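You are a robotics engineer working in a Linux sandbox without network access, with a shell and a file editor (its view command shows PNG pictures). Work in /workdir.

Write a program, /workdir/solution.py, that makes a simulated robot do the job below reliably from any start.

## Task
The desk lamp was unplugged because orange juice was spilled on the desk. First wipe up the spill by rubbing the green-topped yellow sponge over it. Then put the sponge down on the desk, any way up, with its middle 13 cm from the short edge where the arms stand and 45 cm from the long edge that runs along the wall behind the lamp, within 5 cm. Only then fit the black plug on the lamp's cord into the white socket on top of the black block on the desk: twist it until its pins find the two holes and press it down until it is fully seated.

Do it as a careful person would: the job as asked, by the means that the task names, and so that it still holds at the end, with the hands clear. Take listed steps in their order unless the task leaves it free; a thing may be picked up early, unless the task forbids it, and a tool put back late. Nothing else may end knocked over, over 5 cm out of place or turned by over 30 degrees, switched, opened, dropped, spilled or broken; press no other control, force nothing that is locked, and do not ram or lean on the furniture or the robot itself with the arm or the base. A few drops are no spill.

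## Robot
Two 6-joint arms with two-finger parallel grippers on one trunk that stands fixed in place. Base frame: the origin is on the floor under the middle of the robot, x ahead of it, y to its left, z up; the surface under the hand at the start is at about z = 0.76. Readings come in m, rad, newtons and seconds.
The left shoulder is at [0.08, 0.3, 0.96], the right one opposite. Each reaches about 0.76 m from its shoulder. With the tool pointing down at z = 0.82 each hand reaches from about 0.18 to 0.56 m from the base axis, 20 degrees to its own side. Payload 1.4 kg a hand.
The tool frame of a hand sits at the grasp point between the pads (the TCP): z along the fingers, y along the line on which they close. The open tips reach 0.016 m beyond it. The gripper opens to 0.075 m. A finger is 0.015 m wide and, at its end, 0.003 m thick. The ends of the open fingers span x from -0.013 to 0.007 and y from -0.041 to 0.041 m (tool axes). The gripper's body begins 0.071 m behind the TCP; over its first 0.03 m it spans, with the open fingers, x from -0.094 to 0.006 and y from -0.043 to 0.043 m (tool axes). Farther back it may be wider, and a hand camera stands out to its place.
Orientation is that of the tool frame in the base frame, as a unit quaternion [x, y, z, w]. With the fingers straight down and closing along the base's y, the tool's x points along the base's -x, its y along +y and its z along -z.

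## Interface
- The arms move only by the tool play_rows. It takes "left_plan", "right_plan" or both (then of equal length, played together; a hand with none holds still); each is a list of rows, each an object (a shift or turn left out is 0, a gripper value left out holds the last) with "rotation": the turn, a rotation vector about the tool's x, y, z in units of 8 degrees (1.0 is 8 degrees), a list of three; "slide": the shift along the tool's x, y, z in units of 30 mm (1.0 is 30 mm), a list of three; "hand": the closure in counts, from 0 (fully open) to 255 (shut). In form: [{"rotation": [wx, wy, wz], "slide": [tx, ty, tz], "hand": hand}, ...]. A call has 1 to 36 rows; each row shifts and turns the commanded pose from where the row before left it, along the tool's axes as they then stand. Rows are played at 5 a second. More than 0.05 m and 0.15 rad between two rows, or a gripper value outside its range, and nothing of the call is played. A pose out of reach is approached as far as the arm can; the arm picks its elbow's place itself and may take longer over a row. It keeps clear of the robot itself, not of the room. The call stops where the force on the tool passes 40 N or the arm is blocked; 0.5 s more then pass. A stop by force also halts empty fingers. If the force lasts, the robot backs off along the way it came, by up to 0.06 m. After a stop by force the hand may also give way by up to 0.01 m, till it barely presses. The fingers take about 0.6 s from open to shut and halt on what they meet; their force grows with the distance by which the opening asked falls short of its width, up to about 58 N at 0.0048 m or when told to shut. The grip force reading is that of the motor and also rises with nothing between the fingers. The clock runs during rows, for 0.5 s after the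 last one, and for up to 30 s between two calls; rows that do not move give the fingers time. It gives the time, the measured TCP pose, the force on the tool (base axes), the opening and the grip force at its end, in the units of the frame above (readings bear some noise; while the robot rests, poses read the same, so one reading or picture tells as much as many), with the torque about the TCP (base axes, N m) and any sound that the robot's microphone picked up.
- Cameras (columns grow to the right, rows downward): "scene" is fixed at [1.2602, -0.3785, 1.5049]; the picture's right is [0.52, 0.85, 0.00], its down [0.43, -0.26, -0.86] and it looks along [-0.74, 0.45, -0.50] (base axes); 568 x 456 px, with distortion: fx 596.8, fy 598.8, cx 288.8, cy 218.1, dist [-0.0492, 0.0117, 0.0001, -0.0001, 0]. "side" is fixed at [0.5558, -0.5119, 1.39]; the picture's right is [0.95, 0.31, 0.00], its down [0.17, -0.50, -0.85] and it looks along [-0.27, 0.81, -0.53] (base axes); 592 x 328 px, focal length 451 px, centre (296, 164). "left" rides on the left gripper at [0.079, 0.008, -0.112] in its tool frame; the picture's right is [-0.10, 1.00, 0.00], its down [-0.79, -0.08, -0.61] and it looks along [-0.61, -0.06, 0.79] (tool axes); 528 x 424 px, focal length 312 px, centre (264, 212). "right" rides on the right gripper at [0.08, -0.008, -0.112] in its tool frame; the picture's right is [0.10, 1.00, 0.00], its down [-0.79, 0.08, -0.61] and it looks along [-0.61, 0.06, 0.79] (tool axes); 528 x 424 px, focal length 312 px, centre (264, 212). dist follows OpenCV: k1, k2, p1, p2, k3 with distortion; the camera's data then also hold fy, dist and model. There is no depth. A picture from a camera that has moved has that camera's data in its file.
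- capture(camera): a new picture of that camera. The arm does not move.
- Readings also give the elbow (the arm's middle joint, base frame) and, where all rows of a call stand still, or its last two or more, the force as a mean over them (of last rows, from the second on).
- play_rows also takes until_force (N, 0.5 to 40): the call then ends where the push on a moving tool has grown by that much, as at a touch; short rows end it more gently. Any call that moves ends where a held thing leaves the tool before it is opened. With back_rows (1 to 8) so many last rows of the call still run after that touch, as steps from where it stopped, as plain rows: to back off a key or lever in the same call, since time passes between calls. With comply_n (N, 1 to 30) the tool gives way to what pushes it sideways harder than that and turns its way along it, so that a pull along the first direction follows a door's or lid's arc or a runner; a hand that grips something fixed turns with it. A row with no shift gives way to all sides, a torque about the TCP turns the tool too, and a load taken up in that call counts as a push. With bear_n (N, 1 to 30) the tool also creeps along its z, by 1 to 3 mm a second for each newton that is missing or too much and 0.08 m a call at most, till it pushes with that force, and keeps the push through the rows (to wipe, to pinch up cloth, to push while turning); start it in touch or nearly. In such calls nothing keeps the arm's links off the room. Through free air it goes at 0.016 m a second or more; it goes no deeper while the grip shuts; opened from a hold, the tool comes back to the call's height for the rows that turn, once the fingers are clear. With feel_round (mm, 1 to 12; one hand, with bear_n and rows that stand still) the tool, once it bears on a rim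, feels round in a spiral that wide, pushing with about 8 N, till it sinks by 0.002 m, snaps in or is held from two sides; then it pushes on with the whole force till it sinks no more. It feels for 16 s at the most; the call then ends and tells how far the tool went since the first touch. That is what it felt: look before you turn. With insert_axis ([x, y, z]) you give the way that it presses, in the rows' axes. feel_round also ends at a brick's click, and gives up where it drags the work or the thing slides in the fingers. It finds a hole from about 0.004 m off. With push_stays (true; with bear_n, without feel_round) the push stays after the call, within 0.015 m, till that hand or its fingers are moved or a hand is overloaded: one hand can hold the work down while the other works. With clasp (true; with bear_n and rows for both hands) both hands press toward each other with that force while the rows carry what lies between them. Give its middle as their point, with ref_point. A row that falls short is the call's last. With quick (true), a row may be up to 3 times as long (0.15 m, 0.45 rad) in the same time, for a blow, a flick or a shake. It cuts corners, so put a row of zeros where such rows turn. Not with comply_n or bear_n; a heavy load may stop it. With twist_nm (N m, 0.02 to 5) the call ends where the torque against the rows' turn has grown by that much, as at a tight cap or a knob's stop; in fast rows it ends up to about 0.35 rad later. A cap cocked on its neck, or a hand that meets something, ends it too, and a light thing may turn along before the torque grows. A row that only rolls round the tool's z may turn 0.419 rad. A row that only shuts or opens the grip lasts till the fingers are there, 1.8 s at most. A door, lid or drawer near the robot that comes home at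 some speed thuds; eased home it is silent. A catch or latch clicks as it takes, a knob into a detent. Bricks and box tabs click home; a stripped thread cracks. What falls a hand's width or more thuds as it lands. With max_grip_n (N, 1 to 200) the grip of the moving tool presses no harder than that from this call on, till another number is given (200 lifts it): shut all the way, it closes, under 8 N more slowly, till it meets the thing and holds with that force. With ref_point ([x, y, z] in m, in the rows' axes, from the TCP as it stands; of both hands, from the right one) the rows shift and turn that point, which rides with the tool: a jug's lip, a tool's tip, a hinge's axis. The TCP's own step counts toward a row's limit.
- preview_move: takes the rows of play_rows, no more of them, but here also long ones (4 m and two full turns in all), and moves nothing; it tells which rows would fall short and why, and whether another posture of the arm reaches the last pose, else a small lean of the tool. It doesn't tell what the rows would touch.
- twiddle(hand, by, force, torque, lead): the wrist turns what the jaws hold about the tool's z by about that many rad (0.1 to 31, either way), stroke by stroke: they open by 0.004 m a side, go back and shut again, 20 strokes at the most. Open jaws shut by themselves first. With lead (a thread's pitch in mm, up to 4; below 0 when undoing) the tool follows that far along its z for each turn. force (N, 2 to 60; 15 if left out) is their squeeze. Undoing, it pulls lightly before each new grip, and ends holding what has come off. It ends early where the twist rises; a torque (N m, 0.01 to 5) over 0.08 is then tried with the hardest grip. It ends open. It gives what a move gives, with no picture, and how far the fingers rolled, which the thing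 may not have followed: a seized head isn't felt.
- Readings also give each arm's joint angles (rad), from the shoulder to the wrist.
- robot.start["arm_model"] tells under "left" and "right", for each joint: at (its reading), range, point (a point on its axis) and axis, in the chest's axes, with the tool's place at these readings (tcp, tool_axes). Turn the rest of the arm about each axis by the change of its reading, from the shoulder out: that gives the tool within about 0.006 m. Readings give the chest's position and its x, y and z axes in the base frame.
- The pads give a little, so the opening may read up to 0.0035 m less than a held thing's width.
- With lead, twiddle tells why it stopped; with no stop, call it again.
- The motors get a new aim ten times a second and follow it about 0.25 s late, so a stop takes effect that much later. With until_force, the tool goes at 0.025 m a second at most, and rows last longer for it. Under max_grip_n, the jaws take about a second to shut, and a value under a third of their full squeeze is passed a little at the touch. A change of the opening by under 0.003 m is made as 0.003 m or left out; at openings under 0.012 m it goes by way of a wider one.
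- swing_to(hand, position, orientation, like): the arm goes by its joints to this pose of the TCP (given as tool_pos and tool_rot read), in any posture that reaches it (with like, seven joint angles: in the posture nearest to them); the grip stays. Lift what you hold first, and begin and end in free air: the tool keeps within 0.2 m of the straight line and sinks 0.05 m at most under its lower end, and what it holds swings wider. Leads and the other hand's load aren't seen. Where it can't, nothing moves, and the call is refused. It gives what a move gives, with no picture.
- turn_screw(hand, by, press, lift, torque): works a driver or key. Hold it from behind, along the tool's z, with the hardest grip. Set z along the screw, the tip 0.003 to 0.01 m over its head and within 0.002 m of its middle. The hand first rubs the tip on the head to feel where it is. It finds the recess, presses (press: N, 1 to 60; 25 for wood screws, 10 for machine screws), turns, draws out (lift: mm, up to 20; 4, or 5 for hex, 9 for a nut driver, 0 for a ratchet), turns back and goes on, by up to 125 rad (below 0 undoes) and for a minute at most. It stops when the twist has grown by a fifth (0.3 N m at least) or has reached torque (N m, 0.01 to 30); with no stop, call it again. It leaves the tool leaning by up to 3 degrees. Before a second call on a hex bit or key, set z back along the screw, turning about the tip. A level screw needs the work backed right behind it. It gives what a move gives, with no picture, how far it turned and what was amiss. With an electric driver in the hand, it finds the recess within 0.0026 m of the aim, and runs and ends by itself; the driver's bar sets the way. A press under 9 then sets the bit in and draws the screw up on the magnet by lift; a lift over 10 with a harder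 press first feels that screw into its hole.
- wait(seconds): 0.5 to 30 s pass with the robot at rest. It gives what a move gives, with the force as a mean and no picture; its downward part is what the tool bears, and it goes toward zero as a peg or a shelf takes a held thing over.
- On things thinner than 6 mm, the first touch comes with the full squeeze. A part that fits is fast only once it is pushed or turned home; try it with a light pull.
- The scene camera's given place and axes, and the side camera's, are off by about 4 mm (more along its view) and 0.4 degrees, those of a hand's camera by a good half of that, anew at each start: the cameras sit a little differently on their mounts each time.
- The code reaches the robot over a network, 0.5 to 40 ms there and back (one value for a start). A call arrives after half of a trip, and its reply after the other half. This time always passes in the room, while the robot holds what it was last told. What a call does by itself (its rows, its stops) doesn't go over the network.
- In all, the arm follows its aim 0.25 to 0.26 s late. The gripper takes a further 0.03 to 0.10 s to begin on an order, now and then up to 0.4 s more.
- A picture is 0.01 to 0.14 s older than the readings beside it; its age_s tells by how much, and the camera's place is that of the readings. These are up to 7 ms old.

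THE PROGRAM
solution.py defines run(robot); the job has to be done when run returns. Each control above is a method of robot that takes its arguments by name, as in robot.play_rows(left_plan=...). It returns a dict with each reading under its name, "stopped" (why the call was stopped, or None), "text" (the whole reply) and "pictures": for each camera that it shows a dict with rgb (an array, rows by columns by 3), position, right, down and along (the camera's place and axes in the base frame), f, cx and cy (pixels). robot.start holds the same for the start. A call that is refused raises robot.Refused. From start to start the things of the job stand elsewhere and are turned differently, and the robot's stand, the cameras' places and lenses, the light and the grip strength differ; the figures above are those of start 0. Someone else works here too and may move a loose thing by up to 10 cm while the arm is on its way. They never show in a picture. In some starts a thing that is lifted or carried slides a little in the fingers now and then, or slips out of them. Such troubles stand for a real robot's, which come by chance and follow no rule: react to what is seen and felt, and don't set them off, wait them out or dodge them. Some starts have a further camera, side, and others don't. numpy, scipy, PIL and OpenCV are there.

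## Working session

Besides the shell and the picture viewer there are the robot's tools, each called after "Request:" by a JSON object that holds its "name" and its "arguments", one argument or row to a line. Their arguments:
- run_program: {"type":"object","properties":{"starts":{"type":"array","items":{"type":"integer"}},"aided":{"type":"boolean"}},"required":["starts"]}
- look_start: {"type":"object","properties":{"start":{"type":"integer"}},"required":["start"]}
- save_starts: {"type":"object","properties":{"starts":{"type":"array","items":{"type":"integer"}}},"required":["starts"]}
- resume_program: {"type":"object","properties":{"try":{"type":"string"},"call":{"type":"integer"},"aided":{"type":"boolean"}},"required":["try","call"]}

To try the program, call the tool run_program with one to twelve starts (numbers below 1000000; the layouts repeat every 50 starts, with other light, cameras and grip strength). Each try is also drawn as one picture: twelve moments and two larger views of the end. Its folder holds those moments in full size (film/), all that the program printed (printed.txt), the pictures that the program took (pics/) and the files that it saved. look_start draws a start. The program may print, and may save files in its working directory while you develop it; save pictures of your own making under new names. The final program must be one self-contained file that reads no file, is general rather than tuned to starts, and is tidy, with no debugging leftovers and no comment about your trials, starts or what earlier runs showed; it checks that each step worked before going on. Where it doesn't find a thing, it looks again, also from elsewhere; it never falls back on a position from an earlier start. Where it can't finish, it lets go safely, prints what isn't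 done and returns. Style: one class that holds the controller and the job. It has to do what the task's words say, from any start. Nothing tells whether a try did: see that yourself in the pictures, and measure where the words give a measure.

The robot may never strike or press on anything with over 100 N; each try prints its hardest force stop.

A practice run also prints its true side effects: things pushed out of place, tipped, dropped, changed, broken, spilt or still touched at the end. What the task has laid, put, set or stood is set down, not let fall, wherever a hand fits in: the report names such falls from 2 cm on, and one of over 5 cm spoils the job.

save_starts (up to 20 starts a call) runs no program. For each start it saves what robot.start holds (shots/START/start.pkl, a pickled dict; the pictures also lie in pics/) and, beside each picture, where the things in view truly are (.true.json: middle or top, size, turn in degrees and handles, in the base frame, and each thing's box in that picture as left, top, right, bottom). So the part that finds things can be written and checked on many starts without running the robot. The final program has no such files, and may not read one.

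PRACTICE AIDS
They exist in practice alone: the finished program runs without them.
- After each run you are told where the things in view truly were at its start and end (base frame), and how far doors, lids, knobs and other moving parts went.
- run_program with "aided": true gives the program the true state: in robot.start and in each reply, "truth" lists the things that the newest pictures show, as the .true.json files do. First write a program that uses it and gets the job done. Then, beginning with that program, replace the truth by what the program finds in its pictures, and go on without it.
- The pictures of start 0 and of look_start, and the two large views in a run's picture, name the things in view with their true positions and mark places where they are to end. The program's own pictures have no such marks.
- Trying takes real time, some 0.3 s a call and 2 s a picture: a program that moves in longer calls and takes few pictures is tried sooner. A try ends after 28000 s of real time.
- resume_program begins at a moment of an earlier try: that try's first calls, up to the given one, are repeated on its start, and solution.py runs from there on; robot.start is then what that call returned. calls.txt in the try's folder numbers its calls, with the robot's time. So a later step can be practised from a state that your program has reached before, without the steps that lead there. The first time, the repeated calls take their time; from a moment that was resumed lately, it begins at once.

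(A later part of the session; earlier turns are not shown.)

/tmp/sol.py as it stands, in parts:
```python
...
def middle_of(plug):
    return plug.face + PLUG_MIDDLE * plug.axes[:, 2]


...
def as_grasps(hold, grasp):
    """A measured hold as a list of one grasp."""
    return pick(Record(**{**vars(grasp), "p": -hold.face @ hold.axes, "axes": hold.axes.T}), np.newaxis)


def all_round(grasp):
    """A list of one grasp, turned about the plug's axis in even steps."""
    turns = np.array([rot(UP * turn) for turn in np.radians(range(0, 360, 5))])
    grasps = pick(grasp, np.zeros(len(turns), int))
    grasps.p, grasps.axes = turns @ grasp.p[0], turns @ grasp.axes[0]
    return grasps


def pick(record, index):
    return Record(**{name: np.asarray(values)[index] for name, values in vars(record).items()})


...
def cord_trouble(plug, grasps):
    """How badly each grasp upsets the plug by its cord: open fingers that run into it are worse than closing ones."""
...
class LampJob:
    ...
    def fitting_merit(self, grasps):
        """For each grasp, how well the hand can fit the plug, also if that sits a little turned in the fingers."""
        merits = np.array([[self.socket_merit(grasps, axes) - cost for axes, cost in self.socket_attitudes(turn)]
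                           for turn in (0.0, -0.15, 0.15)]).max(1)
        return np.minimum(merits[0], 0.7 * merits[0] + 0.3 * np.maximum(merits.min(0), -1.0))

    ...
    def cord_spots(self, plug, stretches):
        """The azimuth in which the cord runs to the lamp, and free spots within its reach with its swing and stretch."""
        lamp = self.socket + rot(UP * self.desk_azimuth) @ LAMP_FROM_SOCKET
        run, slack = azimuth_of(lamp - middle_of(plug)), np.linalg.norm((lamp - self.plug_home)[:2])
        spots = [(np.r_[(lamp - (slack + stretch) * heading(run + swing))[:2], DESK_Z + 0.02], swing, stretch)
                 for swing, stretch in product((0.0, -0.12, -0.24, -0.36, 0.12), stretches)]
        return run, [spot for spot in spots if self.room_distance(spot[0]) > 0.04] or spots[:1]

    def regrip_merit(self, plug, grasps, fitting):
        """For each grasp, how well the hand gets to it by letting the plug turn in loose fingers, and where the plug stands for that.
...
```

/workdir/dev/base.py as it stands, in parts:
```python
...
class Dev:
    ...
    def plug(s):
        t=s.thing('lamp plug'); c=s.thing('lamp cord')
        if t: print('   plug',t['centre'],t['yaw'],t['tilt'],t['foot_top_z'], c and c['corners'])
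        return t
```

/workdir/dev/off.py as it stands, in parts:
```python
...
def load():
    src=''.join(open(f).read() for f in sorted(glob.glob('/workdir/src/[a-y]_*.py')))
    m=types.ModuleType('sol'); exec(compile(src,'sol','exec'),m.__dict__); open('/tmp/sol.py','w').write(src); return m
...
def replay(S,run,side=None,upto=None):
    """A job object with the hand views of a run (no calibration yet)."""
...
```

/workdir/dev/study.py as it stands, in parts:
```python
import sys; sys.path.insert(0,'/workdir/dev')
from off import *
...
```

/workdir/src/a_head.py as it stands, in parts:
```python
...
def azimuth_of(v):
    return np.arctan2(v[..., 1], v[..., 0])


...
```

Request:
{"name": "run_program", "arguments": {
  "starts": [7,8,11,22,16,44,45,47,48,49],
  "aided": true
}}

```text
start 7: the program ran to its end; ended at 319 s after 262 calls; force stops 7, the hardest at 66 N; side effects: none; picture: runs/046_start7/film.png
truly, at the start (base frame, m): sponge middle [0.547, -0.115, 0.776]; desk middle [0.817, -1.001, 0.38], turned -45.0 degrees; lamp plug middle [0.724, -0.306, 0.789], turned -112.0 degrees; desk socket middle [0.785, -0.177, 0.794], turned -45.0 degrees; coin middle [0.315, -0.506, 0.761], turned 105.0 degrees; magnifying glass middle [0.205, -0.502, 0.769], turned -33.0 degrees; coin middle [0.371, -0.499, 0.761], turned 5.0 degrees; coin middle [0.417, -0.523, 0.761], turned 55.0 degrees; coin middle [0.368, -0.552, 0.761], turned -45.0 degrees
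truly, at the end (base frame, m): sponge middle [0.37, -0.307, 0.776]; desk middle [0.817, -1.001, 0.38], turned -45.0 degrees; lamp plug middle [0.785, -0.177, 0.816], turned -45.0 degrees; desk socket middle [0.785, -0.177, 0.794], turned -45.0 degrees; coin middle [0.315, -0.506, 0.761], turned 105.0 degrees; coin middle [0.371, -0.499, 0.761], turned 5.0 degrees; magnifying glass middle [0.205, -0.502, 0.769], turned -33.0 degrees; coin middle [0.417, -0.523, 0.761], turned 55.0 degrees; coin middle [0.368, -0.552, 0.761], turned -45.0 degrees; ruler middle [0.209, -0.64, 0.761], turned -44.0 degrees; note checker middle [0.636, -0.467, 0.804], turned -45.0 degrees
truly, parts that move: note checker switch turns from -12 (shut) to 12 (open) degrees: -12 at the start, -12 to -12 on the way, -12 at the end; desk lamp switch turns from -12 (shut) to 12 (open) degrees: 12 at the start, 12 to 12 on the way, 12 at the end
The job is done.

start 8: the program ran to its end; ended at 245 s after 205 calls; force stops 0; side effects: lamp plug was not pressed home; picture: runs/046_start8/film.png
truly, at the start (base frame, m): sponge middle [0.563, 0.215, 0.776]; desk middle [1.385, -0.23, 0.38], turned 0.0 degrees; lamp plug middle [0.791, 0.194, 0.789], turned -101.0 degrees; desk socket middle [0.78, 0.33, 0.794], turned 0.0 degrees
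truly, at the end (base frame, m): sponge middle [0.585, -0.048, 0.776]; desk middle [1.385, -0.23, 0.38], turned 0.0 degrees; lamp plug middle [0.798, 0.332, 0.823], turned 135.0 degrees; desk socket middle [0.78, 0.33, 0.794], turned 0.0 degrees; magnifying glass middle [0.6, -0.31, 0.769], turned 12.0 degrees
truly, parts that move: note checker switch turns from -12 (shut) to 12 (open) degrees: -12 at the start, -12 to -12 on the way, -12 at the end; desk lamp switch turns from -12 (shut) to 12 (open) degrees: 12 at the start, 12 to 12 on the way, 12 at the end
Not done: fit the plug (the plug lies where the hand cannot take it).

start 11: the program ran to its end; ended at 197 s after 158 calls; force stops 0; side effects: none; picture: runs/046_start11/film.png
truly, at the start (base frame, m): sponge middle [0.515, 0.172, 0.776]; desk middle [1.335, -0.28, 0.38], turned 0.0 degrees; lamp plug middle [0.744, 0.128, 0.789], turned 117.0 degrees; desk socket middle [0.73, 0.28, 0.794], turned 0.0 degrees
truly, at the end (base frame, m): sponge middle [0.529, -0.095, 0.776]; desk middle [1.335, -0.28, 0.38], turned 0.0 degrees; lamp plug middle [0.73, 0.28, 0.816], turned 180.0 degrees; desk socket middle [0.73, 0.28, 0.794], turned 0.0 degrees; magnifying glass middle [0.55, -0.36, 0.769], turned 12.0 degrees; coin middle [0.63, -0.285, 0.761], turned 150.0 degrees; coin middle [0.665, -0.24, 0.761], turned 50.0 degrees
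truly, parts that move: note checker switch turns from -12 (shut) to 12 (open) degrees: -12 at the start, -12 to -12 on the way, -12 at the end; desk lamp switch turns from -12 (shut) to 12 (open) degrees: 12 at the start, 12 to 12 on the way, 12 at the end
The job is done.

start 22: the program ran to its end; ended at 1012 s after 805 calls; force stops 0; side effects: none; picture: runs/046_start22/film.png
truly, at the start (base frame, m): sponge middle [0.547, 0.17, 0.776]; desk middle [1.335, -0.28, 0.38], turned 0.0 degrees; lamp plug middle [0.704, 0.106, 0.789], turned 89.0 degrees; desk socket middle [0.73, 0.28, 0.794], turned 0.0 degrees
truly, at the end (base frame, m): sponge middle [0.535, -0.096, 0.776]; desk middle [1.335, -0.28, 0.38], turned 0.0 degrees; lamp plug middle [0.656, 0.254, 0.778], turned -54.0 degrees; desk socket middle [0.73, 0.28, 0.794], turned 0.0 degrees; magnifying glass middle [0.55, -0.36, 0.769], turned 12.0 degrees; coin middle [0.63, -0.285, 0.761], turned 150.0 degrees; coin middle [0.665, -0.24, 0.761], turned 50.0 degrees
truly, parts that move: note checker switch turns from -12 (shut) to 12 (open) degrees: -12 at the start, -12 to -12 on the way, -12 at the end; desk lamp switch turns from -12 (shut) to 12 (open) degrees: 12 at the start, 12 to 12 on the way, 12 at the end
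Not done: fit the plug (the plug is not in the socket).

start 16: the program ran to its end; ended at 370 s after 262 calls; force stops 0; side effects: none; picture: runs/046_start16/film.png
truly, at the start (base frame, m): sponge middle [0.537, 0.154, 0.776]; desk middle [1.335, -0.28, 0.38], turned 0.0 degrees; lamp plug middle [0.698, 0.108, 0.78], turned -141.0 degrees; desk socket middle [0.73, 0.28, 0.794], turned 0.0 degrees
truly, at the end (base frame, m): sponge middle [0.525, -0.085, 0.776]; desk middle [1.335, -0.28, 0.38], turned 0.0 degrees; lamp plug middle [0.73, 0.28, 0.816], turned -180.0 degrees; desk socket middle [0.73, 0.28, 0.794], turned 0.0 degrees; magnifying glass middle [0.55, -0.36, 0.769], turned 12.0 degrees; coin middle [0.63, -0.285, 0.761], turned 150.0 degrees; coin middle [0.665, -0.24, 0.761], turned 50.0 degrees
truly, parts that move: note checker switch turns from -12 (shut) to 12 (open) degrees: -12 at the start, -12 to -12 on the way, -12 at the end; desk lamp switch turns from -12 (shut) to 12 (open) degrees: 12 at the start, 12 to 12 on the way, 12 at the end
The job is done.

start 44: the program ran to its end; ended at 188 s after 148 calls; force stops 0; side effects: none; picture: runs/046_start44/film.png
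truly, at the start (base frame, m): sponge middle [0.336, 0.276, 0.776]; desk middle [1.135, -0.18, 0.38], turned 0.0 degrees; lamp plug middle [0.577, 0.234, 0.789], turned -45.0 degrees; desk socket middle [0.53, 0.38, 0.794], turned 0.0 degrees; magnifying glass middle [0.35, -0.26, 0.769], turned 12.0 degrees; ruler middle [0.45, -0.355, 0.761], turned 1.0 degrees; coin middle [0.43, -0.185, 0.761], turned 150.0 degrees; coin middle [0.5, -0.18, 0.761], turned 0.0 degrees; coin middle [0.465, -0.14, 0.761], turned 50.0 degrees; coin middle [0.515, -0.125, 0.761], turned 100.0 degrees; calculator middle [0.65, -0.22, 0.77], turned -8.0 degrees; usb stick middle [0.74, -0.12, 0.764], turned 40.0 degrees; eraser middle [0.65, 0.235, 0.766], turned 25.0 degrees
truly, at the end (base frame, m): sponge middle [0.339, 0.0, 0.776]; desk middle [1.135, -0.18, 0.38], turned 0.0 degrees; lamp plug middle [0.531, 0.38, 0.816], turned 0.0 degrees; desk socket middle [0.53, 0.38, 0.794], turned 0.0 degrees; magnifying glass middle [0.35, -0.26, 0.769], turned 12.0 degrees; ruler middle [0.45, -0.355, 0.761], turned 1.0 degrees; coin middle [0.43, -0.185, 0.761], turned 150.0 degrees; coin middle [0.465, -0.14, 0.761], turned 50.0 degrees; coin middle [0.5, -0.18, 0.761], turned 0.0 degrees; coin middle [0.515, -0.125, 0.761], turned 100.0 degrees; eraser middle [0.614, 0.256, 0.766], turned 55.0 degrees; lamp cord middle [0.66, 0.349, 0.8]; calculator middle [0.65, -0.22, 0.77], turned -8.0 degrees; note checker middle [0.63, 0.07, 0.804], turned 0.0 degrees
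truly, parts that move: note checker switch turns from -12 (shut) to 12 (open) degrees: -12 at the start, -12 to -12 on the way, -12 at the end; desk lamp switch turns from -12 (shut) to 12 (open) degrees: 12 at the start, 12 to 12 on the way, 12 at the end
The job is done.

start 45: the program ran to its end; ended at 179 s after 143 calls; force stops 0; side effects: none; picture: runs/046_start45/film.png
truly, at the start (base frame, m): sponge middle [0.366, 0.26, 0.776]; desk middle [1.185, -0.18, 0.38], turned 0.0 degrees; lamp plug middle [0.479, 0.335, 0.789], turned -134.0 degrees; desk socket middle [0.58, 0.38, 0.794], turned 0.0 degrees; magnifying glass middle [0.4, -0.26, 0.769], turned 12.0 degrees; ruler middle [0.5, -0.355, 0.761], turned 1.0 degrees; coin middle [0.48, -0.185, 0.761], turned 150.0 degrees; coin middle [0.55, -0.18, 0.761], turned 0.0 degrees; coin middle [0.515, -0.14, 0.761], turned 50.0 degrees; coin middle [0.565, -0.125, 0.761], turned 100.0 degrees; calculator middle [0.7, -0.22, 0.77], turned -8.0 degrees; lamp cord middle [0.646, 0.345, 0.786]; highlighter middle [0.81, -0.27, 0.769], turned 75.0 degrees; usb stick middle [0.79, -0.12, 0.764], turned 40.0 degrees
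truly, at the end (base frame, m): sponge middle [0.386, 0.0, 0.776]; desk middle [1.185, -0.18, 0.38], turned 0.0 degrees; lamp plug middle [0.58, 0.38, 0.816], turned 0.0 degrees; desk socket middle [0.58, 0.38, 0.794], turned 0.0 degrees; magnifying glass middle [0.4, -0.26, 0.769], turned 12.0 degrees; ruler middle [0.5, -0.355, 0.761], turned 1.0 degrees; coin middle [0.48, -0.185, 0.761], turned 150.0 degrees; coin middle [0.515, -0.14, 0.761], turned 50.0 degrees; coin middle [0.55, -0.18, 0.761], turned 0.0 degrees; coin middle [0.565, -0.125, 0.761], turned 100.0 degrees; lamp cord middle [0.679, 0.367, 0.798]
truly, parts that move: note checker switch turns from -12 (shut) to 12 (open) degrees: -12 at the start, -12 to -12 on the way, -12 at the end; desk lamp switch turns from -12 (shut) to 12 (open) degrees: 12 at the start, 12 to 12 on the way, 12 at the end
The job is done.

start 47: the program ran to its end; ended at 299 s after 233 calls; force stops 1, the hardest at 40 N; side effects: none; picture: runs/046_start47/film.png
truly, at the start (base frame, m): sponge middle [0.345, 0.27, 0.776]; desk middle [1.135, -0.18, 0.38], turned 0.0 degrees; lamp plug middle [0.465, 0.175, 0.778], turned -143.0 degrees; desk socket middle [0.53, 0.38, 0.794], turned 0.0 degrees; coin middle [0.465, -0.14, 0.761], turned 50.0 degrees; coin middle [0.43, -0.185, 0.761], turned 150.0 degrees; coin middle [0.515, -0.125, 0.761], turned 100.0 degrees; magnifying glass middle [0.35, -0.26, 0.769], turned 12.0 degrees; coin middle [0.5, -0.18, 0.761], turned 0.0 degrees; note checker middle [0.63, 0.07, 0.804], turned 0.0 degrees; note checker switch middle [0.7, 0.086, 0.851], turned to -12.0 degrees (shut -12.0, open 12.0)
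truly, at the end (base frame, m): sponge middle [0.338, 0.004, 0.776]; desk middle [1.135, -0.18, 0.38], turned 0.0 degrees; lamp plug middle [0.53, 0.38, 0.816], turned 0.0 degrees; desk socket middle [0.53, 0.38, 0.794], turned 0.0 degrees; magnifying glass middle [0.35, -0.26, 0.769], turned 12.0 degrees; ruler middle [0.45, -0.355, 0.761], turned 1.0 degrees; coin middle [0.43, -0.185, 0.761], turned 150.0 degrees; coin middle [0.465, -0.14, 0.761], turned 50.0 degrees; coin middle [0.5, -0.18, 0.761], turned 0.0 degrees; coin middle [0.515, -0.125, 0.761], turned 100.0 degrees; lamp cord middle [0.621, 0.385, 0.802]; eraser middle [0.65, 0.235, 0.766], turned 25.0 degrees; calculator middle [0.65, -0.22, 0.77], turned -8.0 degrees; note checker middle [0.63, 0.07, 0.804], turned 0.0 degrees
truly, parts that move: note checker switch turns from -12 (shut) to 12 (open) degrees: -12 at the start, -12 to -12 on the way, -12 at the end; desk lamp switch turns from -12 (shut) to 12 (open) degrees: 12 at the start, 12 to 12 on the way, 12 at the end
The job is done.

start 48: the program ran to its end; ended at 175 s after 142 calls; force stops 1, the hardest at 40 N; side effects: none; picture: runs/046_start48/film.png
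truly, at the start (base frame, m): sponge middle [0.322, 0.273, 0.776]; desk middle [1.135, -0.18, 0.38], turned 0.0 degrees; lamp plug middle [0.484, 0.271, 0.789], turned 35.0 degrees; desk socket middle [0.53, 0.38, 0.794], turned 0.0 degrees; magnifying glass middle [0.35, -0.26, 0.769], turned 12.0 degrees; ruler middle [0.45, -0.355, 0.761], turned 1.0 degrees; coin middle [0.43, -0.185, 0.761], turned 150.0 degrees; coin middle [0.5, -0.18, 0.761], turned 0.0 degrees; coin middle [0.465, -0.14, 0.761], turned 50.0 degrees; coin middle [0.515, -0.125, 0.761], turned 100.0 degrees; calculator middle [0.65, -0.22, 0.77], turned -8.0 degrees; highlighter middle [0.76, -0.27, 0.769], turned 75.0 degrees; usb stick middle [0.74, -0.12, 0.764], turned 40.0 degrees; lamp cord middle [0.641, 0.32, 0.791]
truly, at the end (base frame, m): sponge middle [0.331, 0.004, 0.776]; desk middle [1.135, -0.18, 0.38], turned 0.0 degrees; lamp plug middle [0.53, 0.38, 0.816], turned 0.0 degrees; desk socket middle [0.53, 0.38, 0.794], turned 0.0 degrees; magnifying glass middle [0.35, -0.26, 0.769], turned 12.0 degrees; ruler middle [0.45, -0.355, 0.761], turned 1.0 degrees; coin middle [0.43, -0.185, 0.761], turned 150.0 degrees; coin middle [0.465, -0.14, 0.761], turned 50.0 degrees; coin middle [0.5, -0.18, 0.761], turned 0.0 degrees; coin middle [0.515, -0.125, 0.761], turned 100.0 degrees; lamp cord middle [0.658, 0.351, 0.8]; calculator middle [0.65, -0.22, 0.77], turned -8.0 degrees; eraser middle [0.65, 0.235, 0.766], turned 25.0 degrees; note checker middle [0.63, 0.07, 0.804], turned 0.0 degrees
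truly, parts that move: note checker switch turns from -12 (shut) to 12 (open) degrees: -12 at the start, -12 to -12 on the way, -12 at the end; desk lamp switch turns from -12 (shut) to 12 (open) degrees: 12 at the start, 12 to 12 on the way, 12 at the end
The job is done.

start 49: the program ran to its end; ended at 189 s after 150 calls; force stops 0; side effects: none; picture: runs/046_start49/film.png
truly, at the start (base frame, m): sponge middle [0.374, 0.274, 0.776]; desk middle [1.185, -0.18, 0.38], turned 0.0 degrees; lamp plug middle [0.554, 0.202, 0.789], turned 174.0 degrees; desk socket middle [0.58, 0.38, 0.794], turned 0.0 degrees; magnifying glass middle [0.4, -0.26, 0.769], turned 12.0 degrees; ruler middle [0.5, -0.355, 0.761], turned 1.0 degrees; coin middle [0.48, -0.185, 0.761], turned 150.0 degrees; coin middle [0.55, -0.18, 0.761], turned 0.0 degrees; coin middle [0.515, -0.14, 0.761], turned 50.0 degrees; coin middle [0.565, -0.125, 0.761], turned 100.0 degrees; calculator middle [0.7, -0.22, 0.77], turned -8.0 degrees; lamp cord middle [0.669, 0.312, 0.788]; highlighter middle [0.81, -0.27, 0.769], turned 75.0 degrees; usb stick middle [0.79, -0.12, 0.764], turned 40.0 degrees
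truly, at the end (base frame, m): sponge middle [0.383, 0.005, 0.776]; desk middle [1.185, -0.18, 0.38], turned 0.0 degrees; lamp plug middle [0.58, 0.38, 0.816], turned 180.0 degrees; desk socket middle [0.58, 0.38, 0.794], turned 0.0 degrees; magnifying glass middle [0.4, -0.26, 0.769], turned 12.0 degrees; ruler middle [0.5, -0.355, 0.761], turned 1.0 degrees; coin middle [0.48, -0.185, 0.761], turned 150.0 degrees; coin middle [0.515, -0.14, 0.761], turned 50.0 degrees; coin middle [0.55, -0.18, 0.761], turned 0.0 degrees; coin middle [0.565, -0.125, 0.761], turned 100.0 degrees
truly, parts that move: note checker switch turns from -12 (shut) to 12 (open) degrees: -12 at the start, -12 to -12 on the way, -12 at the end; desk lamp switch turns from -12 (shut) to 12 (open) degrees: 12 at the start, 12 to 12 on the way, 12 at the end
The job is done.
```

```bash
cd /workdir; python3 dev/rep.py 046 | sed 's/!reach //g'
```

```text
7 : P(t1 m0.82) J19.8 S W put J0.0 P(t1 m0.81) take(63 0.78/c0.2) a0.56 a0.56 s(0,-2,13 slip) s(0,-0,-6) p12 p15 !blocked p28 p11 p14 !force p34 p11 p14 !force p39 !force gap11.7 take(72 1.00/c0.0) p13 p16 !blocked p28 p13 p16 !blocked p34 p12 p15 !force p39 p12 p15 !force p43 gap1.0 take(70 1.00/c0.0) p13 p16 !blocked p28 p12 !force p15 p12 p15 !blocked p39 p12 !force p15 gap1.5 take(70 1.00/c0.0) p12 p16 snap p28 p12 p15 gap0.5 | calls 269
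8 : P(t2 m0.88) J30.4 S W put J0.0 P(t3 m0.89) shift-1.38 take(65 -0.32/c0.4) a-12.96 a-12.96 shift-0.57 laid P(t68 m0.73) take(82 0.70/c0.0) a0.70 a0.70 !hand): the held thing left the tool; the comman [] gapNone P(t89 m0.61) shift-6.46 | calls 209
11 : P(t1 m0.86) J43.0 S W put J0.0 P(t1 m0.88) take(65 0.55/c0.3) a0.93 a0.93 s(0,-0,12) s(-5,-4,-14) p16 p20 snap p28 p16 p20 gap0.3 | calls 159
16 : P(t66 m0.71) J26.6 S W put J1.2 S W put J0.0 P(t66 m0.74) take(65 0.99/c0.0) a0.97 a0.97 s(1,-0,12) s(2,-7,0) s(-0,-3,0) s(-3,-4,0) s(1,-3,1) s(-2,-0,1) s(1,-6,0) s(1,-4,0) a0.97 s(1,-0,13) s(-4,-3,-16) p14 p17 snap p28 p13 p16 gap0.4 | calls 264
22 : P(t2 m0.88) J42.2 S W put J0.0 P(t2 m0.88) take(63 1.00/c0.0) a-10.01 a-10.01 shift-0.41 laid P(t104 m0.82) shift-0.74 take(ring70 -0.09/c0.7) a-1.03 a-1.03 shift-0.36 laid P(t103 m0.75) shift-0.58 take(ring90 -0.01/c0.0) laid P(t104 m0.81) shift-0.57 take(ring70 0.54/c0.0) !hand): the held thing left the tool; the comman [] laid P(t89 m0.85) shift-0.59 take(65 -0.18/c0.0) MISSED P(t103 m0.82) shift-0.84 take(ring110 0.13/c0.0) laid P(t103 m0.82) shift-1.04 take(63 -0.25/c1.2) MISSED P(t103 m0.74) shift-1.29 take(85 -0.31/c0.4) a-1.51 a-1.51 shift-0.89 laid P(t103 m0.83) shift0.15 take(ring90 0.41/c0.1) laid P(t89 m0.81) shift-0.39 take(65 -0.07/c0.0) MISSED P(t103 m0.78) shift-1.21 take(65 -0.51/c1.2) MISSED P(t104 m0.72) shift-1.95 take(68 -0.72/c0.6) MISSED P(t104 m0.73) shift-2.74 take(80 -0.58/c0.3) MISSED P(t104 m0.73) shift-2.13 take(65 -0.36/c0.0) MISSED P(t103 m0.74) shift-2.86 take(70 -0.78/c0.6) MISSED P(t104 m0.70) shift-2.50 take(70 -1.02/c0.0) MISSED | calls 829
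44 : P(t2 m0.80) J45.0 S W put J0.0 P(t3 m0.83) take(50 1.00/c0.0) a0.99 a0.99 s(-0,-0,10) s(-3,-2,-12) p19 snap p23 gap0.7 | calls 149
45 : P(t5 m0.71) J43.5 S W put J0.0 P(t6 m0.72) take(50 1.00/c0.0) a0.94 a0.94 s(0,0,13) s(-0,-2,-15) p19 snap p24 gap0.3 | calls 144
47 : P(t89 m0.82) J44.0 S W put J9.0 S W put J0.0 P(t88 m0.84) shift0.71 take(ring100 1.00/c0.0) laid P(t90 m0.87) take(50 0.94/c0.0) !blocked MISSED P(t89 m0.89) take(50 0.97/c0.0) a0.95 a0.95 s(-2,0,11) s(-1,-1,-7 slip) p19 p24 p28 p19 p24 p34 p19 p24 !blocked p39 p19 p23 snap p43 gap0.5 | calls 237
48 : P(t2 m0.87) J42.3 S W put J0.0 P(t3 m0.85) take(50 1.00/c0.0) a0.99 a0.99 s(-0,-1,13) s(-1,1,-14) p19 snap p24 gap0.4 | calls 143
49 : P(t3 m0.81) J42.9 S W put J0.0 P(t1 m0.79) take(55 0.96/c0.0) a0.93 a0.93 s(-1,0,12) s(-2,-1,-14) p19 snap p24 gap0.6 | calls 151
```

```bash
cd /workdir && python3 dev/rep.py 046 22 | grep -v reach | sed -n 9,17p; cat > /tmp/t81.py <<'E'
import sys; sys.path.insert(0,'/workdir/dev')
from off import *
np.set_printoptions(precision=1,suppress=True,linewidth=220)
S=load(); d=replay(S,sys.argv[1],upto=int(sys.argv[2]))
N=[k for _,k in d.notes]; plug=S.Record(**N[-3]['plug']); grasp=S.Record(**N[-3]['grasp']); hold=S.Record(**N[-1]['hold']); d.plug_home=S.middle_of(S.Record(**N[0]['plug']))
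print('pins az',np.degrees(S.azimuth_of(plug.axes[:,0])),'hand az',np.degrees(S.azimuth_of((plug.axes@grasp.axes)[:,2])))
for name,g in (('planned',S.pick(grasp,np.newaxis)),('held',S.as_grasps(hold,grasp))):
    G=S.all_round(g); fit=d.fitting_merit(G); m,st=d.regrip_merit(plug,G,fit)
    k=np.nonzero(fit>-0.5)[0]
    print(name,'lean',np.degrees(np.arccos(-g.axes[0,2,2]))); print('turn',k*5); print('az',np.degrees(S.azimuth_of((plug.axes@G.axes[k])[:,:,2])).round()); print('fit',fit[k]); print('m',m[k])
    print('y',G.axes[k,0,1]); print('cord',np.array([S.cord_trouble(st[i],S.pick(G,[i]))[0] for i in k]))
    print([ (s[0][:2].round(2),s[1],s[2]) for s in d.cord_spots(plug,(0.0,0.06))[1]])
E
python3 /tmp/t81.py 046_start22 135
```

```text
 91 juice 0.0 cm2 
110 plug [703.7 98.2 778.6] tilt 2 pins 85 match 0.88 sure 0.47 n5 ([0.704, 0.106, 0.789], 89.0, 1)
110 take True 63 merit 1.00/c0.0
130 took p [692.5 98.9 815.9] az 25 lean 65 F [-1.2, -0.6, 2.7] w 0.0242 ([0.702, 0.108, 0.79], 86.0, 0)
135 inspect [0.4 0.5 -1.3] [-10.0 -3.1 -1.0] 0.75
136 attitude -10.01 tilt 0
136 attitude -10.01 tilt 0
136 shift -0.41 [619.3 209.3 777.7] tilt 55
143 laid p [593.8 205.4 801.0] az -77 lean 71 F [-1.2, 0.6, 2.0] w 0.0242 ([0.617, 0.213, 0.785], -25.0, 53)Traceback (most recent call last):
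  File "/tmp/t81.py", line 5, in <module>
    N=[k for _,k in d.notes]; plug=S.Record(**N[-3]['plug']); grasp=S.Record(**N[-3]['grasp']); hold=S.Record(**N[-1]['hold']); d.plug_home=S.middle_of(S.Record(**N[0]['plug']))
                                              ~^^^^
IndexError: list index out of range
```

View /workdir/runs/046_start44/film.png

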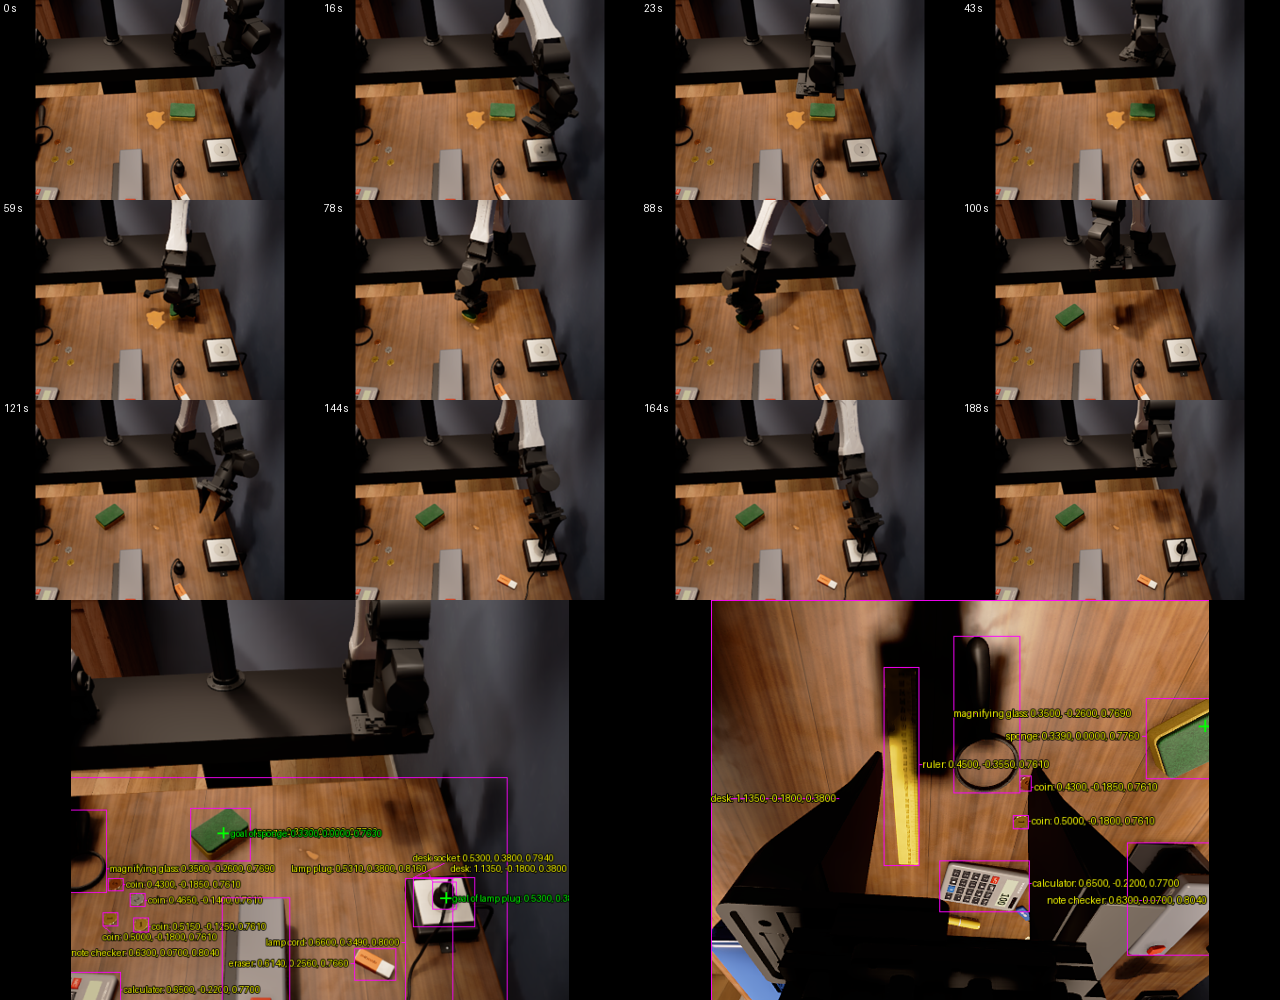

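```bash
cd /workdir && ls runs/046_start44/film/ && python3 - <<'E'
import cv2,glob,numpy as np
F=sorted(glob.glob('/workdir/runs/046_start44/film/*'))
ims=[cv2.imread(F[k]) for k in (0,8,11)]
print(ims[0].shape)
h,w=ims[0].shape[:2]
cv2.imwrite('/tmp/m.png',np.hstack([cv2.resize(i[int(h*.42):,int(w*.3):int(w*.85)],None,fx=1.6,fy=1.6,interpolation=cv2.INTER_CUBIC) for i in ims]))
E
python3 /tmp/t81.py 046_start22 137; cat src/d_desk.py src/p_sponge.py
```

```text
00_0s.png
01_16s.png
02_23s.png
03_43s.png
04_59s.png
05_78s.png
06_88s.png
07_100s.png
08_121s.png
09_144s.png
10_164s.png
11_188s.png
(400, 640, 3)
pins az -95.19185304417164 hand az 24.050086033885584
planned lean 62.50000000000001
turn [ 25  30  35  40  45  50  55  60  65  70  75  80  85  90  95 100 105 110 115 205 210 215 220 225 230 235 240 245 250 255 260 265 270 275 280 285 290 295]
az [  49.   54.   59.   64.   69.   74.   79.   84.   89.   94.   99.  104.  109.  114.  119.  124.  129.  135.  140. -129. -124. -119. -114. -109. -104.  -99.  -94.  -89.  -84.  -79.  -75.  -70.  -65.  -60.  -55.  -50.
  -45.  -40.]
fit [ 0.4  0.7  1.   1.   1.   1.   1.   1.   1.   1.   1.   1.   1.   1.   0.9  0.7  0.5  0.  -0.2  0.4  0.7  1.   1.   1.   1.   1.   1.   1.   1.   1.   1.   1.   1.   0.9  0.7  0.5  0.  -0.2]
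m [ -0.    0.4   0.6   0.5   0.5   0.5   0.6  -0.5  -2.7  -3.8  -4.8  -5.8  -6.7  -7.6  -8.4  -9.2 -10.  -10.6 -11.3 -12.4 -12.  -11.4 -10.7  -9.5  -8.   -6.6  -5.5  -4.2  -3.2  -2.3   0.1   0.2   0.3   0.4   0.3   0.2
  -0.4  -0.7]
y [-0.6 -0.5 -0.4 -0.3 -0.3 -0.2 -0.1 -0.   0.1  0.2  0.3  0.3  0.4  0.5  0.6  0.6  0.7  0.8  0.8  0.6  0.5  0.4  0.3  0.3  0.2  0.1  0.  -0.1 -0.2 -0.3 -0.3 -0.4 -0.5 -0.6 -0.6 -0.7 -0.8 -0.8]
cord [0.  0.  0.  0.  0.  0.  0.  0.  0.  0.  0.  0.  0.  0.  0.  0.  0.  0.  0.1 0.5 1.  1.2 1.2 1.2 1.2 1.2 1.1 1.2 1.2 1.1 1.1 1.  1.  0.9 0.8 0.6 0.5 0.5]
[(array([0.7, 0.1]), 0.0, 0.0), (array([0.7, 0.1]), 0.0, 0.06), (array([0.7, 0.1]), -0.12, 0.0), (array([0.6, 0.1]), -0.12, 0.06), (array([0.7, 0.2]), -0.24, 0.0), (array([0.6, 0.1]), -0.24, 0.06), (array([0.6, 0.2]), -0.36, 0.06), (array([0.7, 0.1]), 0.12, 0.0), (array([0.7, 0. ]), 0.12, 0.06)]
held lean 72.8711472422947
turn [ 30  35  40  45  50  55  60  65  70  75  80  85  90  95 100 105 110 115 210 215 220 225 230 235 240 245 250 255 260 265 270 275 280 285 290 295]
az [  55.   60.   65.   70.   75.   80.   85.   90.   95.  100.  105.  110.  115.  120.  125.  130.  135.  140. -124. -119. -114. -109. -104.  -99.  -94.  -89.  -84.  -79.  -74.  -70.  -65.  -60.  -55.  -50.  -45.  -40.]
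fit [ 0.4  0.6  1.   1.   1.   1.   1.   1.   1.   1.   1.   1.   1.   0.9  0.9  0.8  0.3 -0.2  0.4  0.6  1.   1.   1.   1.   1.   1.   1.   1.   1.   1.   1.   0.9  0.9  0.8  0.3 -0.2]
m [ -1.3  -1.3  -1.3  -1.4  -1.4  -1.4  -2.3  -3.6  -4.9  -6.   -7.1  -8.   -9.   -9.9 -10.7 -11.5 -12.3 -13.  -13.8 -13.1 -12.1 -10.2  -8.2  -6.3  -4.5  -3.4  -2.3  -1.6  -1.5  -1.3  -1.3  -1.3  -1.3  -1.4  -1.4  -1.4]
y [-0.5 -0.4 -0.3 -0.2 -0.2 -0.1  0.   0.1  0.2  0.3  0.4  0.4  0.5  0.6  0.7  0.7  0.8  0.8  0.5  0.4  0.3  0.2  0.2  0.1 -0.  -0.1 -0.2 -0.3 -0.4 -0.4 -0.5 -0.6 -0.7 -0.7 -0.8 -0.8]
cord [0.  0.  0.  0.  0.  0.  0.  0.  0.  0.  0.  0.  0.  0.  0.  0.  0.  0.  1.2 1.2 1.1 1.2 1.1 1.2 1.1 1.  0.8 0.5 0.4 0.2 0.1 0.  0.  0.  0.  0. ]
[(array([0.7, 0.1]), 0.0, 0.0), (array([0.7, 0.1]), 0.0, 0.06), (array([0.7, 0.1]), -0.12, 0.0), (array([0.6, 0.1]), -0.12, 0.06), (array([0.7, 0.2]), -0.24, 0.0), (array([0.6, 0.1]), -0.24, 0.06), (array([0.6, 0.2]), -0.36, 0.06), (array([0.7, 0.1]), 0.12, 0.0), (array([0.7, 0. ]), 0.12, 0.06)]


# ------------------------------------------------------ desk, sponge and spill

def lemon(rgb):
    """How much more green a colour has than the desk's wood; the juice has some, the sponge much."""
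    return WOOD_CHROMA.mean() - chroma(rgb).mean(-1)


def woodiness(rgb):
    red, blue = np.moveaxis(chroma(rgb), -1, 0)
    return ramp(red - blue, 0.35, 0.5) * ramp(red, 0.1, 0.2) * ramp(blue, -0.1, -0.2) * ramp(rgb[..., 0], 35, 65)


def bulky_things(views, points):
    """The cells of a grid on the desk that things wider than a hand cover."""
    wood, weight = gather(views, points, woodiness)
    covered = ((wood + 0.3) / (weight + 1) < 0.3).astype(np.uint8)
    return cv2.morphologyEx(covered, cv2.MORPH_OPEN, np.ones((11, 11))) > 0


def box_distance(points, middle, yaw, half):
    beyond = abs((points - middle) @ rot(UP * yaw)) - half
    return np.linalg.norm(np.maximum(beyond, 0), axis=-1) + np.minimum(beyond.max(-1), 0)


def edge_distance(views, origin, outward, along, reach):
    """How far from the origin the desk's top ends in one direction, or None; `along` spans the edge."""
    depths = np.arange(*reach, 0.002)
    points = origin + depths[:, None, None] * outward + along
    total, weight = np.zeros((2, len(depths)))
    for view in views:
        rgb, seen = seen_at(view, points)
        level = np.log(rgb + 10)
        step = abs(np.roll(level, 3, 0) + np.roll(level, 2, 0) - np.roll(level, -2, 0) - np.roll(level, -3, 0)).mean(-1)
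        wood = woodiness(np.roll(rgb, 5, 0))
        seen &= np.roll(seen, 5, 0) & np.roll(seen, -3, 0)
        count = seen.sum(1)
        sharp = maximum_filter1d(((2 * ramp(step, 0.08, 0.4) - 1) * wood * seen).sum(1) / np.maximum(count, 1), 5)
        total += sharp * np.minimum(count, 25)
        weight += np.minimum(count, 25)
    score = gaussian_filter1d(total / (weight + 15), 2)[5:-5]
    crests = np.nonzero((score == maximum_filter1d(score, 21)) & (score > max(0.2, 0.6 * score.max())))[0]
    return depths[5 + crests[0]] if len(crests) else None


def sponge_corners(middle, yaw, shrink=0.0):
    corners = np.array(list(product((-1, 1), repeat=3))) * (SPONGE_SIZE / 2 - [shrink, shrink, 0.001])
    return middle + corners @ rot(UP * yaw).T


def fit_sponge(view, guess, span):
    """The middle and the long axis' azimuth of the sponge that lies near a guess, or None."""
    cell, z = 0.001, DESK_Z + SPONGE_SIZE[2] / 2
    points = level_grid([guess[0], guess[1], z], span + 0.08, cell)
    rgb, seen = seen_at(view, points)
    mask = (((blur(lemon(rgb), 1.0) > 0.27) | (blur(greenness(rgb), 1.0) > 0.3)) & seen).astype(np.uint8)
    mask = cv2.morphologyEx(cv2.morphologyEx(mask, cv2.MORPH_CLOSE, np.ones((9, 9))), cv2.MORPH_OPEN, np.ones((9, 9)))
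    count, labels, stats, _ = cv2.connectedComponentsWithStats(mask)
    if count < 2 or stats[1:, 4].max() * cell ** 2 < 0.002:
        return None
    cells = np.nonzero(labels == 1 + stats[1:, 4].argmax())
    directions = heading(np.linspace(0, 2 * np.pi, 72, endpoint=False))
    reach = points[cells] @ directions.T
    judged = seen & ((blur(rgb.max(-1), 1.0) > 25) | (mask > 0))
    inside = cv2.erode(judged.astype(np.uint8), np.ones((9, 9)), borderValue=0)[cells][reach.argmax(0)] > 0
    if inside.sum() < 30:
        return None

    def misfit(x):
        corners = on_plane(view, project(view, sponge_corners([x[0], x[1], z], x[2], SPONGE_ROUNDING)), z)
        return (((corners @ directions.T).max(0) + SPONGE_ROUNDING + x[3] - reach.max(0)) / 0.001)[inside]

    fit = min((least_squares(misfit, [*points[cells].mean(0)[:2], yaw, 0.0], x_scale=[0.01, 0.01, 0.2, 0.01], loss="soft_l1")
               for yaw in np.arange(4) * np.pi / 4), key=lambda fit: fit.cost)
    if abs(fit.fun).mean() > 2.5 or abs(fit.x[3]) > 0.006:
        return None
    return Record(middle=np.r_[fit.x[:2], z], yaw=fit.x[2])


def juice_map(views, points, sponge):
    """For each point of a level grid, how much yellower than the wood it looks, and how well it is seen."""
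    total, weight = np.zeros((2,) + points.shape[:2], np.float32)
    for view in views:
        rgb, seen = seen_at(view, points)
        tint = blur(lemon(rgb), 1.0)
        other = (abs(blur(chroma(rgb), 1.0) - WOOD_CHROMA).max(-1) > 0.38) | (tint > 0.24) | (rgb[..., 1] < 45)
        if sponge is not None:
            outline = np.zeros(view.clear.shape, np.float32)
            corners = project(view, sponge_corners(sponge.middle, sponge.yaw, -0.005))
            cv2.fillConvexPoly(outline, cv2.convexHull(np.rint(corners).astype(np.int32)), 1.0)
            other |= sample(outline, project(view, points)) > 0
        good = (cv2.erode((seen & ~other).astype(np.uint8), np.ones((3, 3))) > 0) & (rgb.max(-1) < 253)
        if good.sum() > 500:
            light = np.log(rgb[..., 1] + 3)
            tint += 0.12 * np.clip(light - np.median(light[good]), -0.4, 0.3)
            total += np.clip(tint - np.median(tint[good]), -0.05, 0.15) * good
            weight += good
    return total / np.maximum(weight, 1), weight


def find_juice(views, points, allowed, sponge, least):
    """The points of a level grid that the largest puddle covers; none if it has less than this area."""
    cell = np.linalg.norm(points[0, 1] - points[0, 0])
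    tint, _ = juice_map(views, points, sponge)
    mask = cv2.morphologyEx(((tint > 0.06) & allowed).astype(np.uint8), cv2.MORPH_OPEN, np.ones((3, 3)))
    count, labels, stats, _ = cv2.connectedComponentsWithStats(mask)
    if count < 2 or stats[1:, 4].max() * cell ** 2 < least:
        return np.zeros((0, 3))
    return points[labels == 1 + stats[1:, 4].argmax()]

    # -------------------------------------------------------- sponge and spill

    def find_sponge(self, guess):
        """Look for the sponge where it was last thought to be, then wherever the other cameras show it."""
        for attempt, swing in enumerate((0, -40, 30, 0, -40, 30)):
            view = self.look_from([guess[0], guess[1], DESK_Z], swing, 0, 0.99 if attempt % 3 == 0 else 0.96)
            sponge = view and fit_sponge(view, guess, 0.13)
            if sponge:
                self.sponge = sponge
                return view
            guess = sponge_candidates([*filter(None, [view]), *self.fresh_views()])[attempt // 4][0]
        raise GiveUp("the sponge was not found")

    def sponge_goal(self):
        along, across = self.desk_axes()
        return self.corner + GOAL_FROM_SHORT_EDGE * along - GOAL_FROM_LONG_EDGE * across + UP * SPONGE_SIZE[2] / 2

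    def best_azimuth(self, places, lean, near):
        """The azimuth in which the hand, holding the sponge, best reaches all of these places, and its merit."""
        azimuths = self.radial(places[0]) + np.radians(np.arange(-90, 91, 10))
        axes = leaning(azimuths, lean)[:, None]
        merit = np.minimum(self.margin(places, axes) / 0.25, self.clearance(places, axes, 0.05, False, True) / 0.015)
        merit = np.minimum(merit.min(1), 1.0) - 0.05 * abs(wrap(azimuths - near)) - 0.1 * abs(azimuths - azimuths[9])
        return azimuths[merit.argmax()], merit.max()

    def plan_sponge(self, errands):
        """The pose in which to take the sponge by its long sides so that the hand also reaches these places."""
        plans = []
        for flip, lean, shift in product((0.0, np.pi), np.radians(np.arange(0, 51, 5)), (0.0, 0.012)):
            azimuth = self.sponge.yaw + flip
            axes = leaning(azimuth, lean)
            offset = UP * (0.016 * np.cos(lean) - 0.005) - heading(azimuth) * (0.01 * np.sin(lean) + shift)
            way = self.sponge.middle + offset + np.outer([0.0, 1.0], 0.02 * UP - 0.05 * axes[:, 2])
            merits = [self.margin(way, axes).min() / 0.2, self.clearance(way, axes, FULL_OPENING, False, True).min() / 0.012]
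            for place in errands:
                nearer = np.r_[place[:2], way[0, 2]] - heading(self.radial(place)) * (0.01 * np.sin(lean) + shift)
                merits.append(self.best_azimuth(nearer[None], lean, self.radial(place))[1])
            plans.append((min(*merits, 1.0) + 0.2 * min(merits[0], 1.0) - 0.15 * abs(lean - 0.45) - 8 * shift, flip, lean, offset))
        _, flip, lean, offset = max(plans, key=lambda plan: plan[0])
        return Record(azimuth=self.sponge.yaw + flip, lean=lean, offset=offset)

    def take_sponge(self, errands):
        """Pick the sponge up; tell how it sits in the hand."""
        for attempt in range(6):
            if attempt:
                self.find_sponge(self.sponge.middle)
            plan = self.plan_sponge(errands)
            axes = leaning(plan.azimuth, plan.lean)
            self.travel(self.sponge.middle + plan.offset + 0.02 * UP - 0.05 * axes[:, 2], axes, opening=FULL_OPENING, within=0.005)
            seen = fit_sponge(self.look(), self.sponge.middle, 0.05) or attempt > 1 and self.sponge
            if not seen or np.linalg.norm(seen.middle - self.sponge.middle) > 0.02:
                continue
            turn = wrap(seen.yaw - plan.azimuth, np.pi)
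            self.sponge, axes, self.lead = seen, rot(UP * turn) @ axes, np.zeros(6)
            p = seen.middle + rot(UP * turn) @ plan.offset
            if self.approach(p + 0.018 * UP - 0.022 * axes[:, 2], axes, [0.005 * UP - 0.01 * axes[:, 2]], 0.003):
                seen = fit_sponge(self.look(), seen.middle, 0.03)
                if seen is not None and np.linalg.norm(seen.middle - self.sponge.middle) > 0.008:
                    continue
                if self.approach(p, axes, [], 0.004):
                    self.grip(0.0, max_grip_n=SPONGE_GRIP)
                    if 0.02 < self.opening() < 0.064:
                        p, axes = self.pose()
                        return Record(lean=plan.lean, middle=axes.T @ (self.sponge.middle - p) * [1, 0, 1])
            self.let_go(back=0.04 * UP)
        raise GiveUp("the sponge could not be picked up")

    def bring_sponge(self, hold, middle, axes):
        """Carry the sponge low over the desk and lower it onto a place; tell whether it is still in the hand."""
        p = middle - axes @ hold.middle
        arrived = self.travel(p + 0.012 * UP, axes, p[2] + 0.018, SPONGE_BALLS, step=0.02)
        self.sponge.middle = np.r_[(self.pose()[0] + self.pose()[1] @ hold.middle)[:2], middle[2]]
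        return arrived and self.follow([self.bearing(self.as_read(p, axes), hold.middle, -2 * UP)] * 2, 0.008) and self.holding()

    def wipe(self, hold, juice, force):
        """Rub the sponge to and fro over the juice; tell whether it stayed in the hand."""
        middle = np.r_[(juice.min(0) + juice.max(0))[:2] / 2, DESK_Z + SPONGE_SIZE[2] / 2]
        around = middle + 0.04 * heading(np.arange(4) * np.pi / 2)
        azimuth, _ = self.best_azimuth(around, hold.lean, azimuth_of(self.pose()[1][:, 1]) - np.pi / 2)
        axes, frame = leaning(azimuth, hold.lean), rot(UP * azimuth)
        local = (juice - middle) @ frame
        low, high = local.min(0), local.max(0)
        along = (low[0] + high[0]) / 2 + max((high[0] - low[0]) / 2 - 0.02, 0.012) * np.array([-1, 1])
        across = (low[1] + high[1]) / 2 + max((high[1] - low[1]) / 2 + 0.005, 0.03) * np.array([-1, 1, -1])
        stops = [self.free_for_sponge(hold, middle + frame @ [lane, side, 0.0], middle, azimuth) for lane in along for side in across]
        if not self.bring_sponge(hold, stops[0], axes):
            return False
        depth = 0.003
        for stroke in (stops[:3], stops[3:], stops[:3], stops[3:]):
            poses = [self.as_read(stop - axes @ hold.middle - depth * UP, axes) for stop in stroke]
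            self.follow([self.bearing(pose, hold.middle, -force * UP) for pose in poses], 0.015)
            self.sponge.middle = np.r_[(self.pose()[0] + self.pose()[1] @ hold.middle)[:2], middle[2]]
            if self.state["stopped"] or not self.holding():
                return False
            depth += np.clip(0.0005 * (force - self.force()[2]), -0.002, 0.002)
        return True

    def free_for_sponge(self, hold, stop, middle, azimuth):
        """The place nearest to the end of a stroke that the arm reaches with the sponge clear of the block and the plug."""
        axes = leaning(azimuth, hold.lean)
        for share in np.linspace(1, 0, 11):
            place = middle + share * (stop - middle)
            rim = sponge_corners(place, azimuth)[::2]
            rim = np.vstack([rim, (rim[:, None] + rim[None]).reshape(-1, 3) / 2])
            beside_plug = self.plug is None or box_distance(middle_of(self.plug), place, azimuth, SPONGE_SIZE * [0.5, 0.5, 9]) > 0.025
            if beside_plug and self.room_distance(rim, sponge=False).min() > 0.006 and self.margin(place - axes @ hold.middle, axes) > 0.05:
                break
        return place

    def put_sponge_down(self, hold):
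        """Set the sponge down where it belongs and let go of it."""
        goal = self.sponge_goal()
        azimuth, _ = self.best_azimuth(goal[None], hold.lean, azimuth_of(self.pose()[1][:, 1]) - np.pi / 2)
        self.bring_sponge(hold, goal, leaning(azimuth, hold.lean))

    def look_for_juice(self, place, half, least, spill=None):
        """The points of the desk round a place that are wet; with a spill, only those near it."""
        along, across = self.desk_axes()
        points = level_grid([place[0], place[1], DESK_Z], half, 0.002, self.desk_azimuth)
        views = [self.look_from(points[len(points) // 2, len(points) // 2], swing, 0, 0.99) for swing in (-25, 25)]
        views = [*filter(None, views), *self.fresh_views()]
        allowed = ((points - self.corner) @ along > 0.008) & (self.room_distance(points, sponge=False) > 0.008)
        if spill is not None:
            allowed &= cKDTree(spill).query(points)[0] < 0.035
        return find_juice(views, points, allowed, self.sponge, least)

    def clean_up(self):
        """Wipe until the desk looks dry, and leave the sponge in its place."""
        along, across = self.desk_axes()
        for place in (self.sponge.middle, self.socket - 0.1 * along - 0.2 * across, self.socket - 0.3 * across):
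            juice = self.look_for_juice(place, 0.2, 0.0004)
            if len(juice):
                break
        else:
            raise GiveUp("the spill was not found")
        spill, wipes = juice, 0
        for _ in range(8):
            hold = self.take_sponge([self.sponge_goal(), juice.mean(0)] if len(juice) else [self.sponge_goal()])
            if len(juice) == 0 or self.wipe(hold, juice, 5.0 + 2.0 * wipes):
                wipes += len(juice) > 0
                self.put_sponge_down(hold)
            self.let_go(back=0.04 * UP)
            self.find_sponge(self.sponge.middle)
            if len(juice) and wipes:
                juice = self.look_for_juice(spill.mean(0), 0.13, 0.00012 * wipes ** 2, spill)
            if len(juice) == 0 and np.linalg.norm(self.sponge.middle - self.sponge_goal()) < 0.025:
                return
        raise GiveUp("juice is left on the desk" if len(juice) else "the sponge is not in its place")
```

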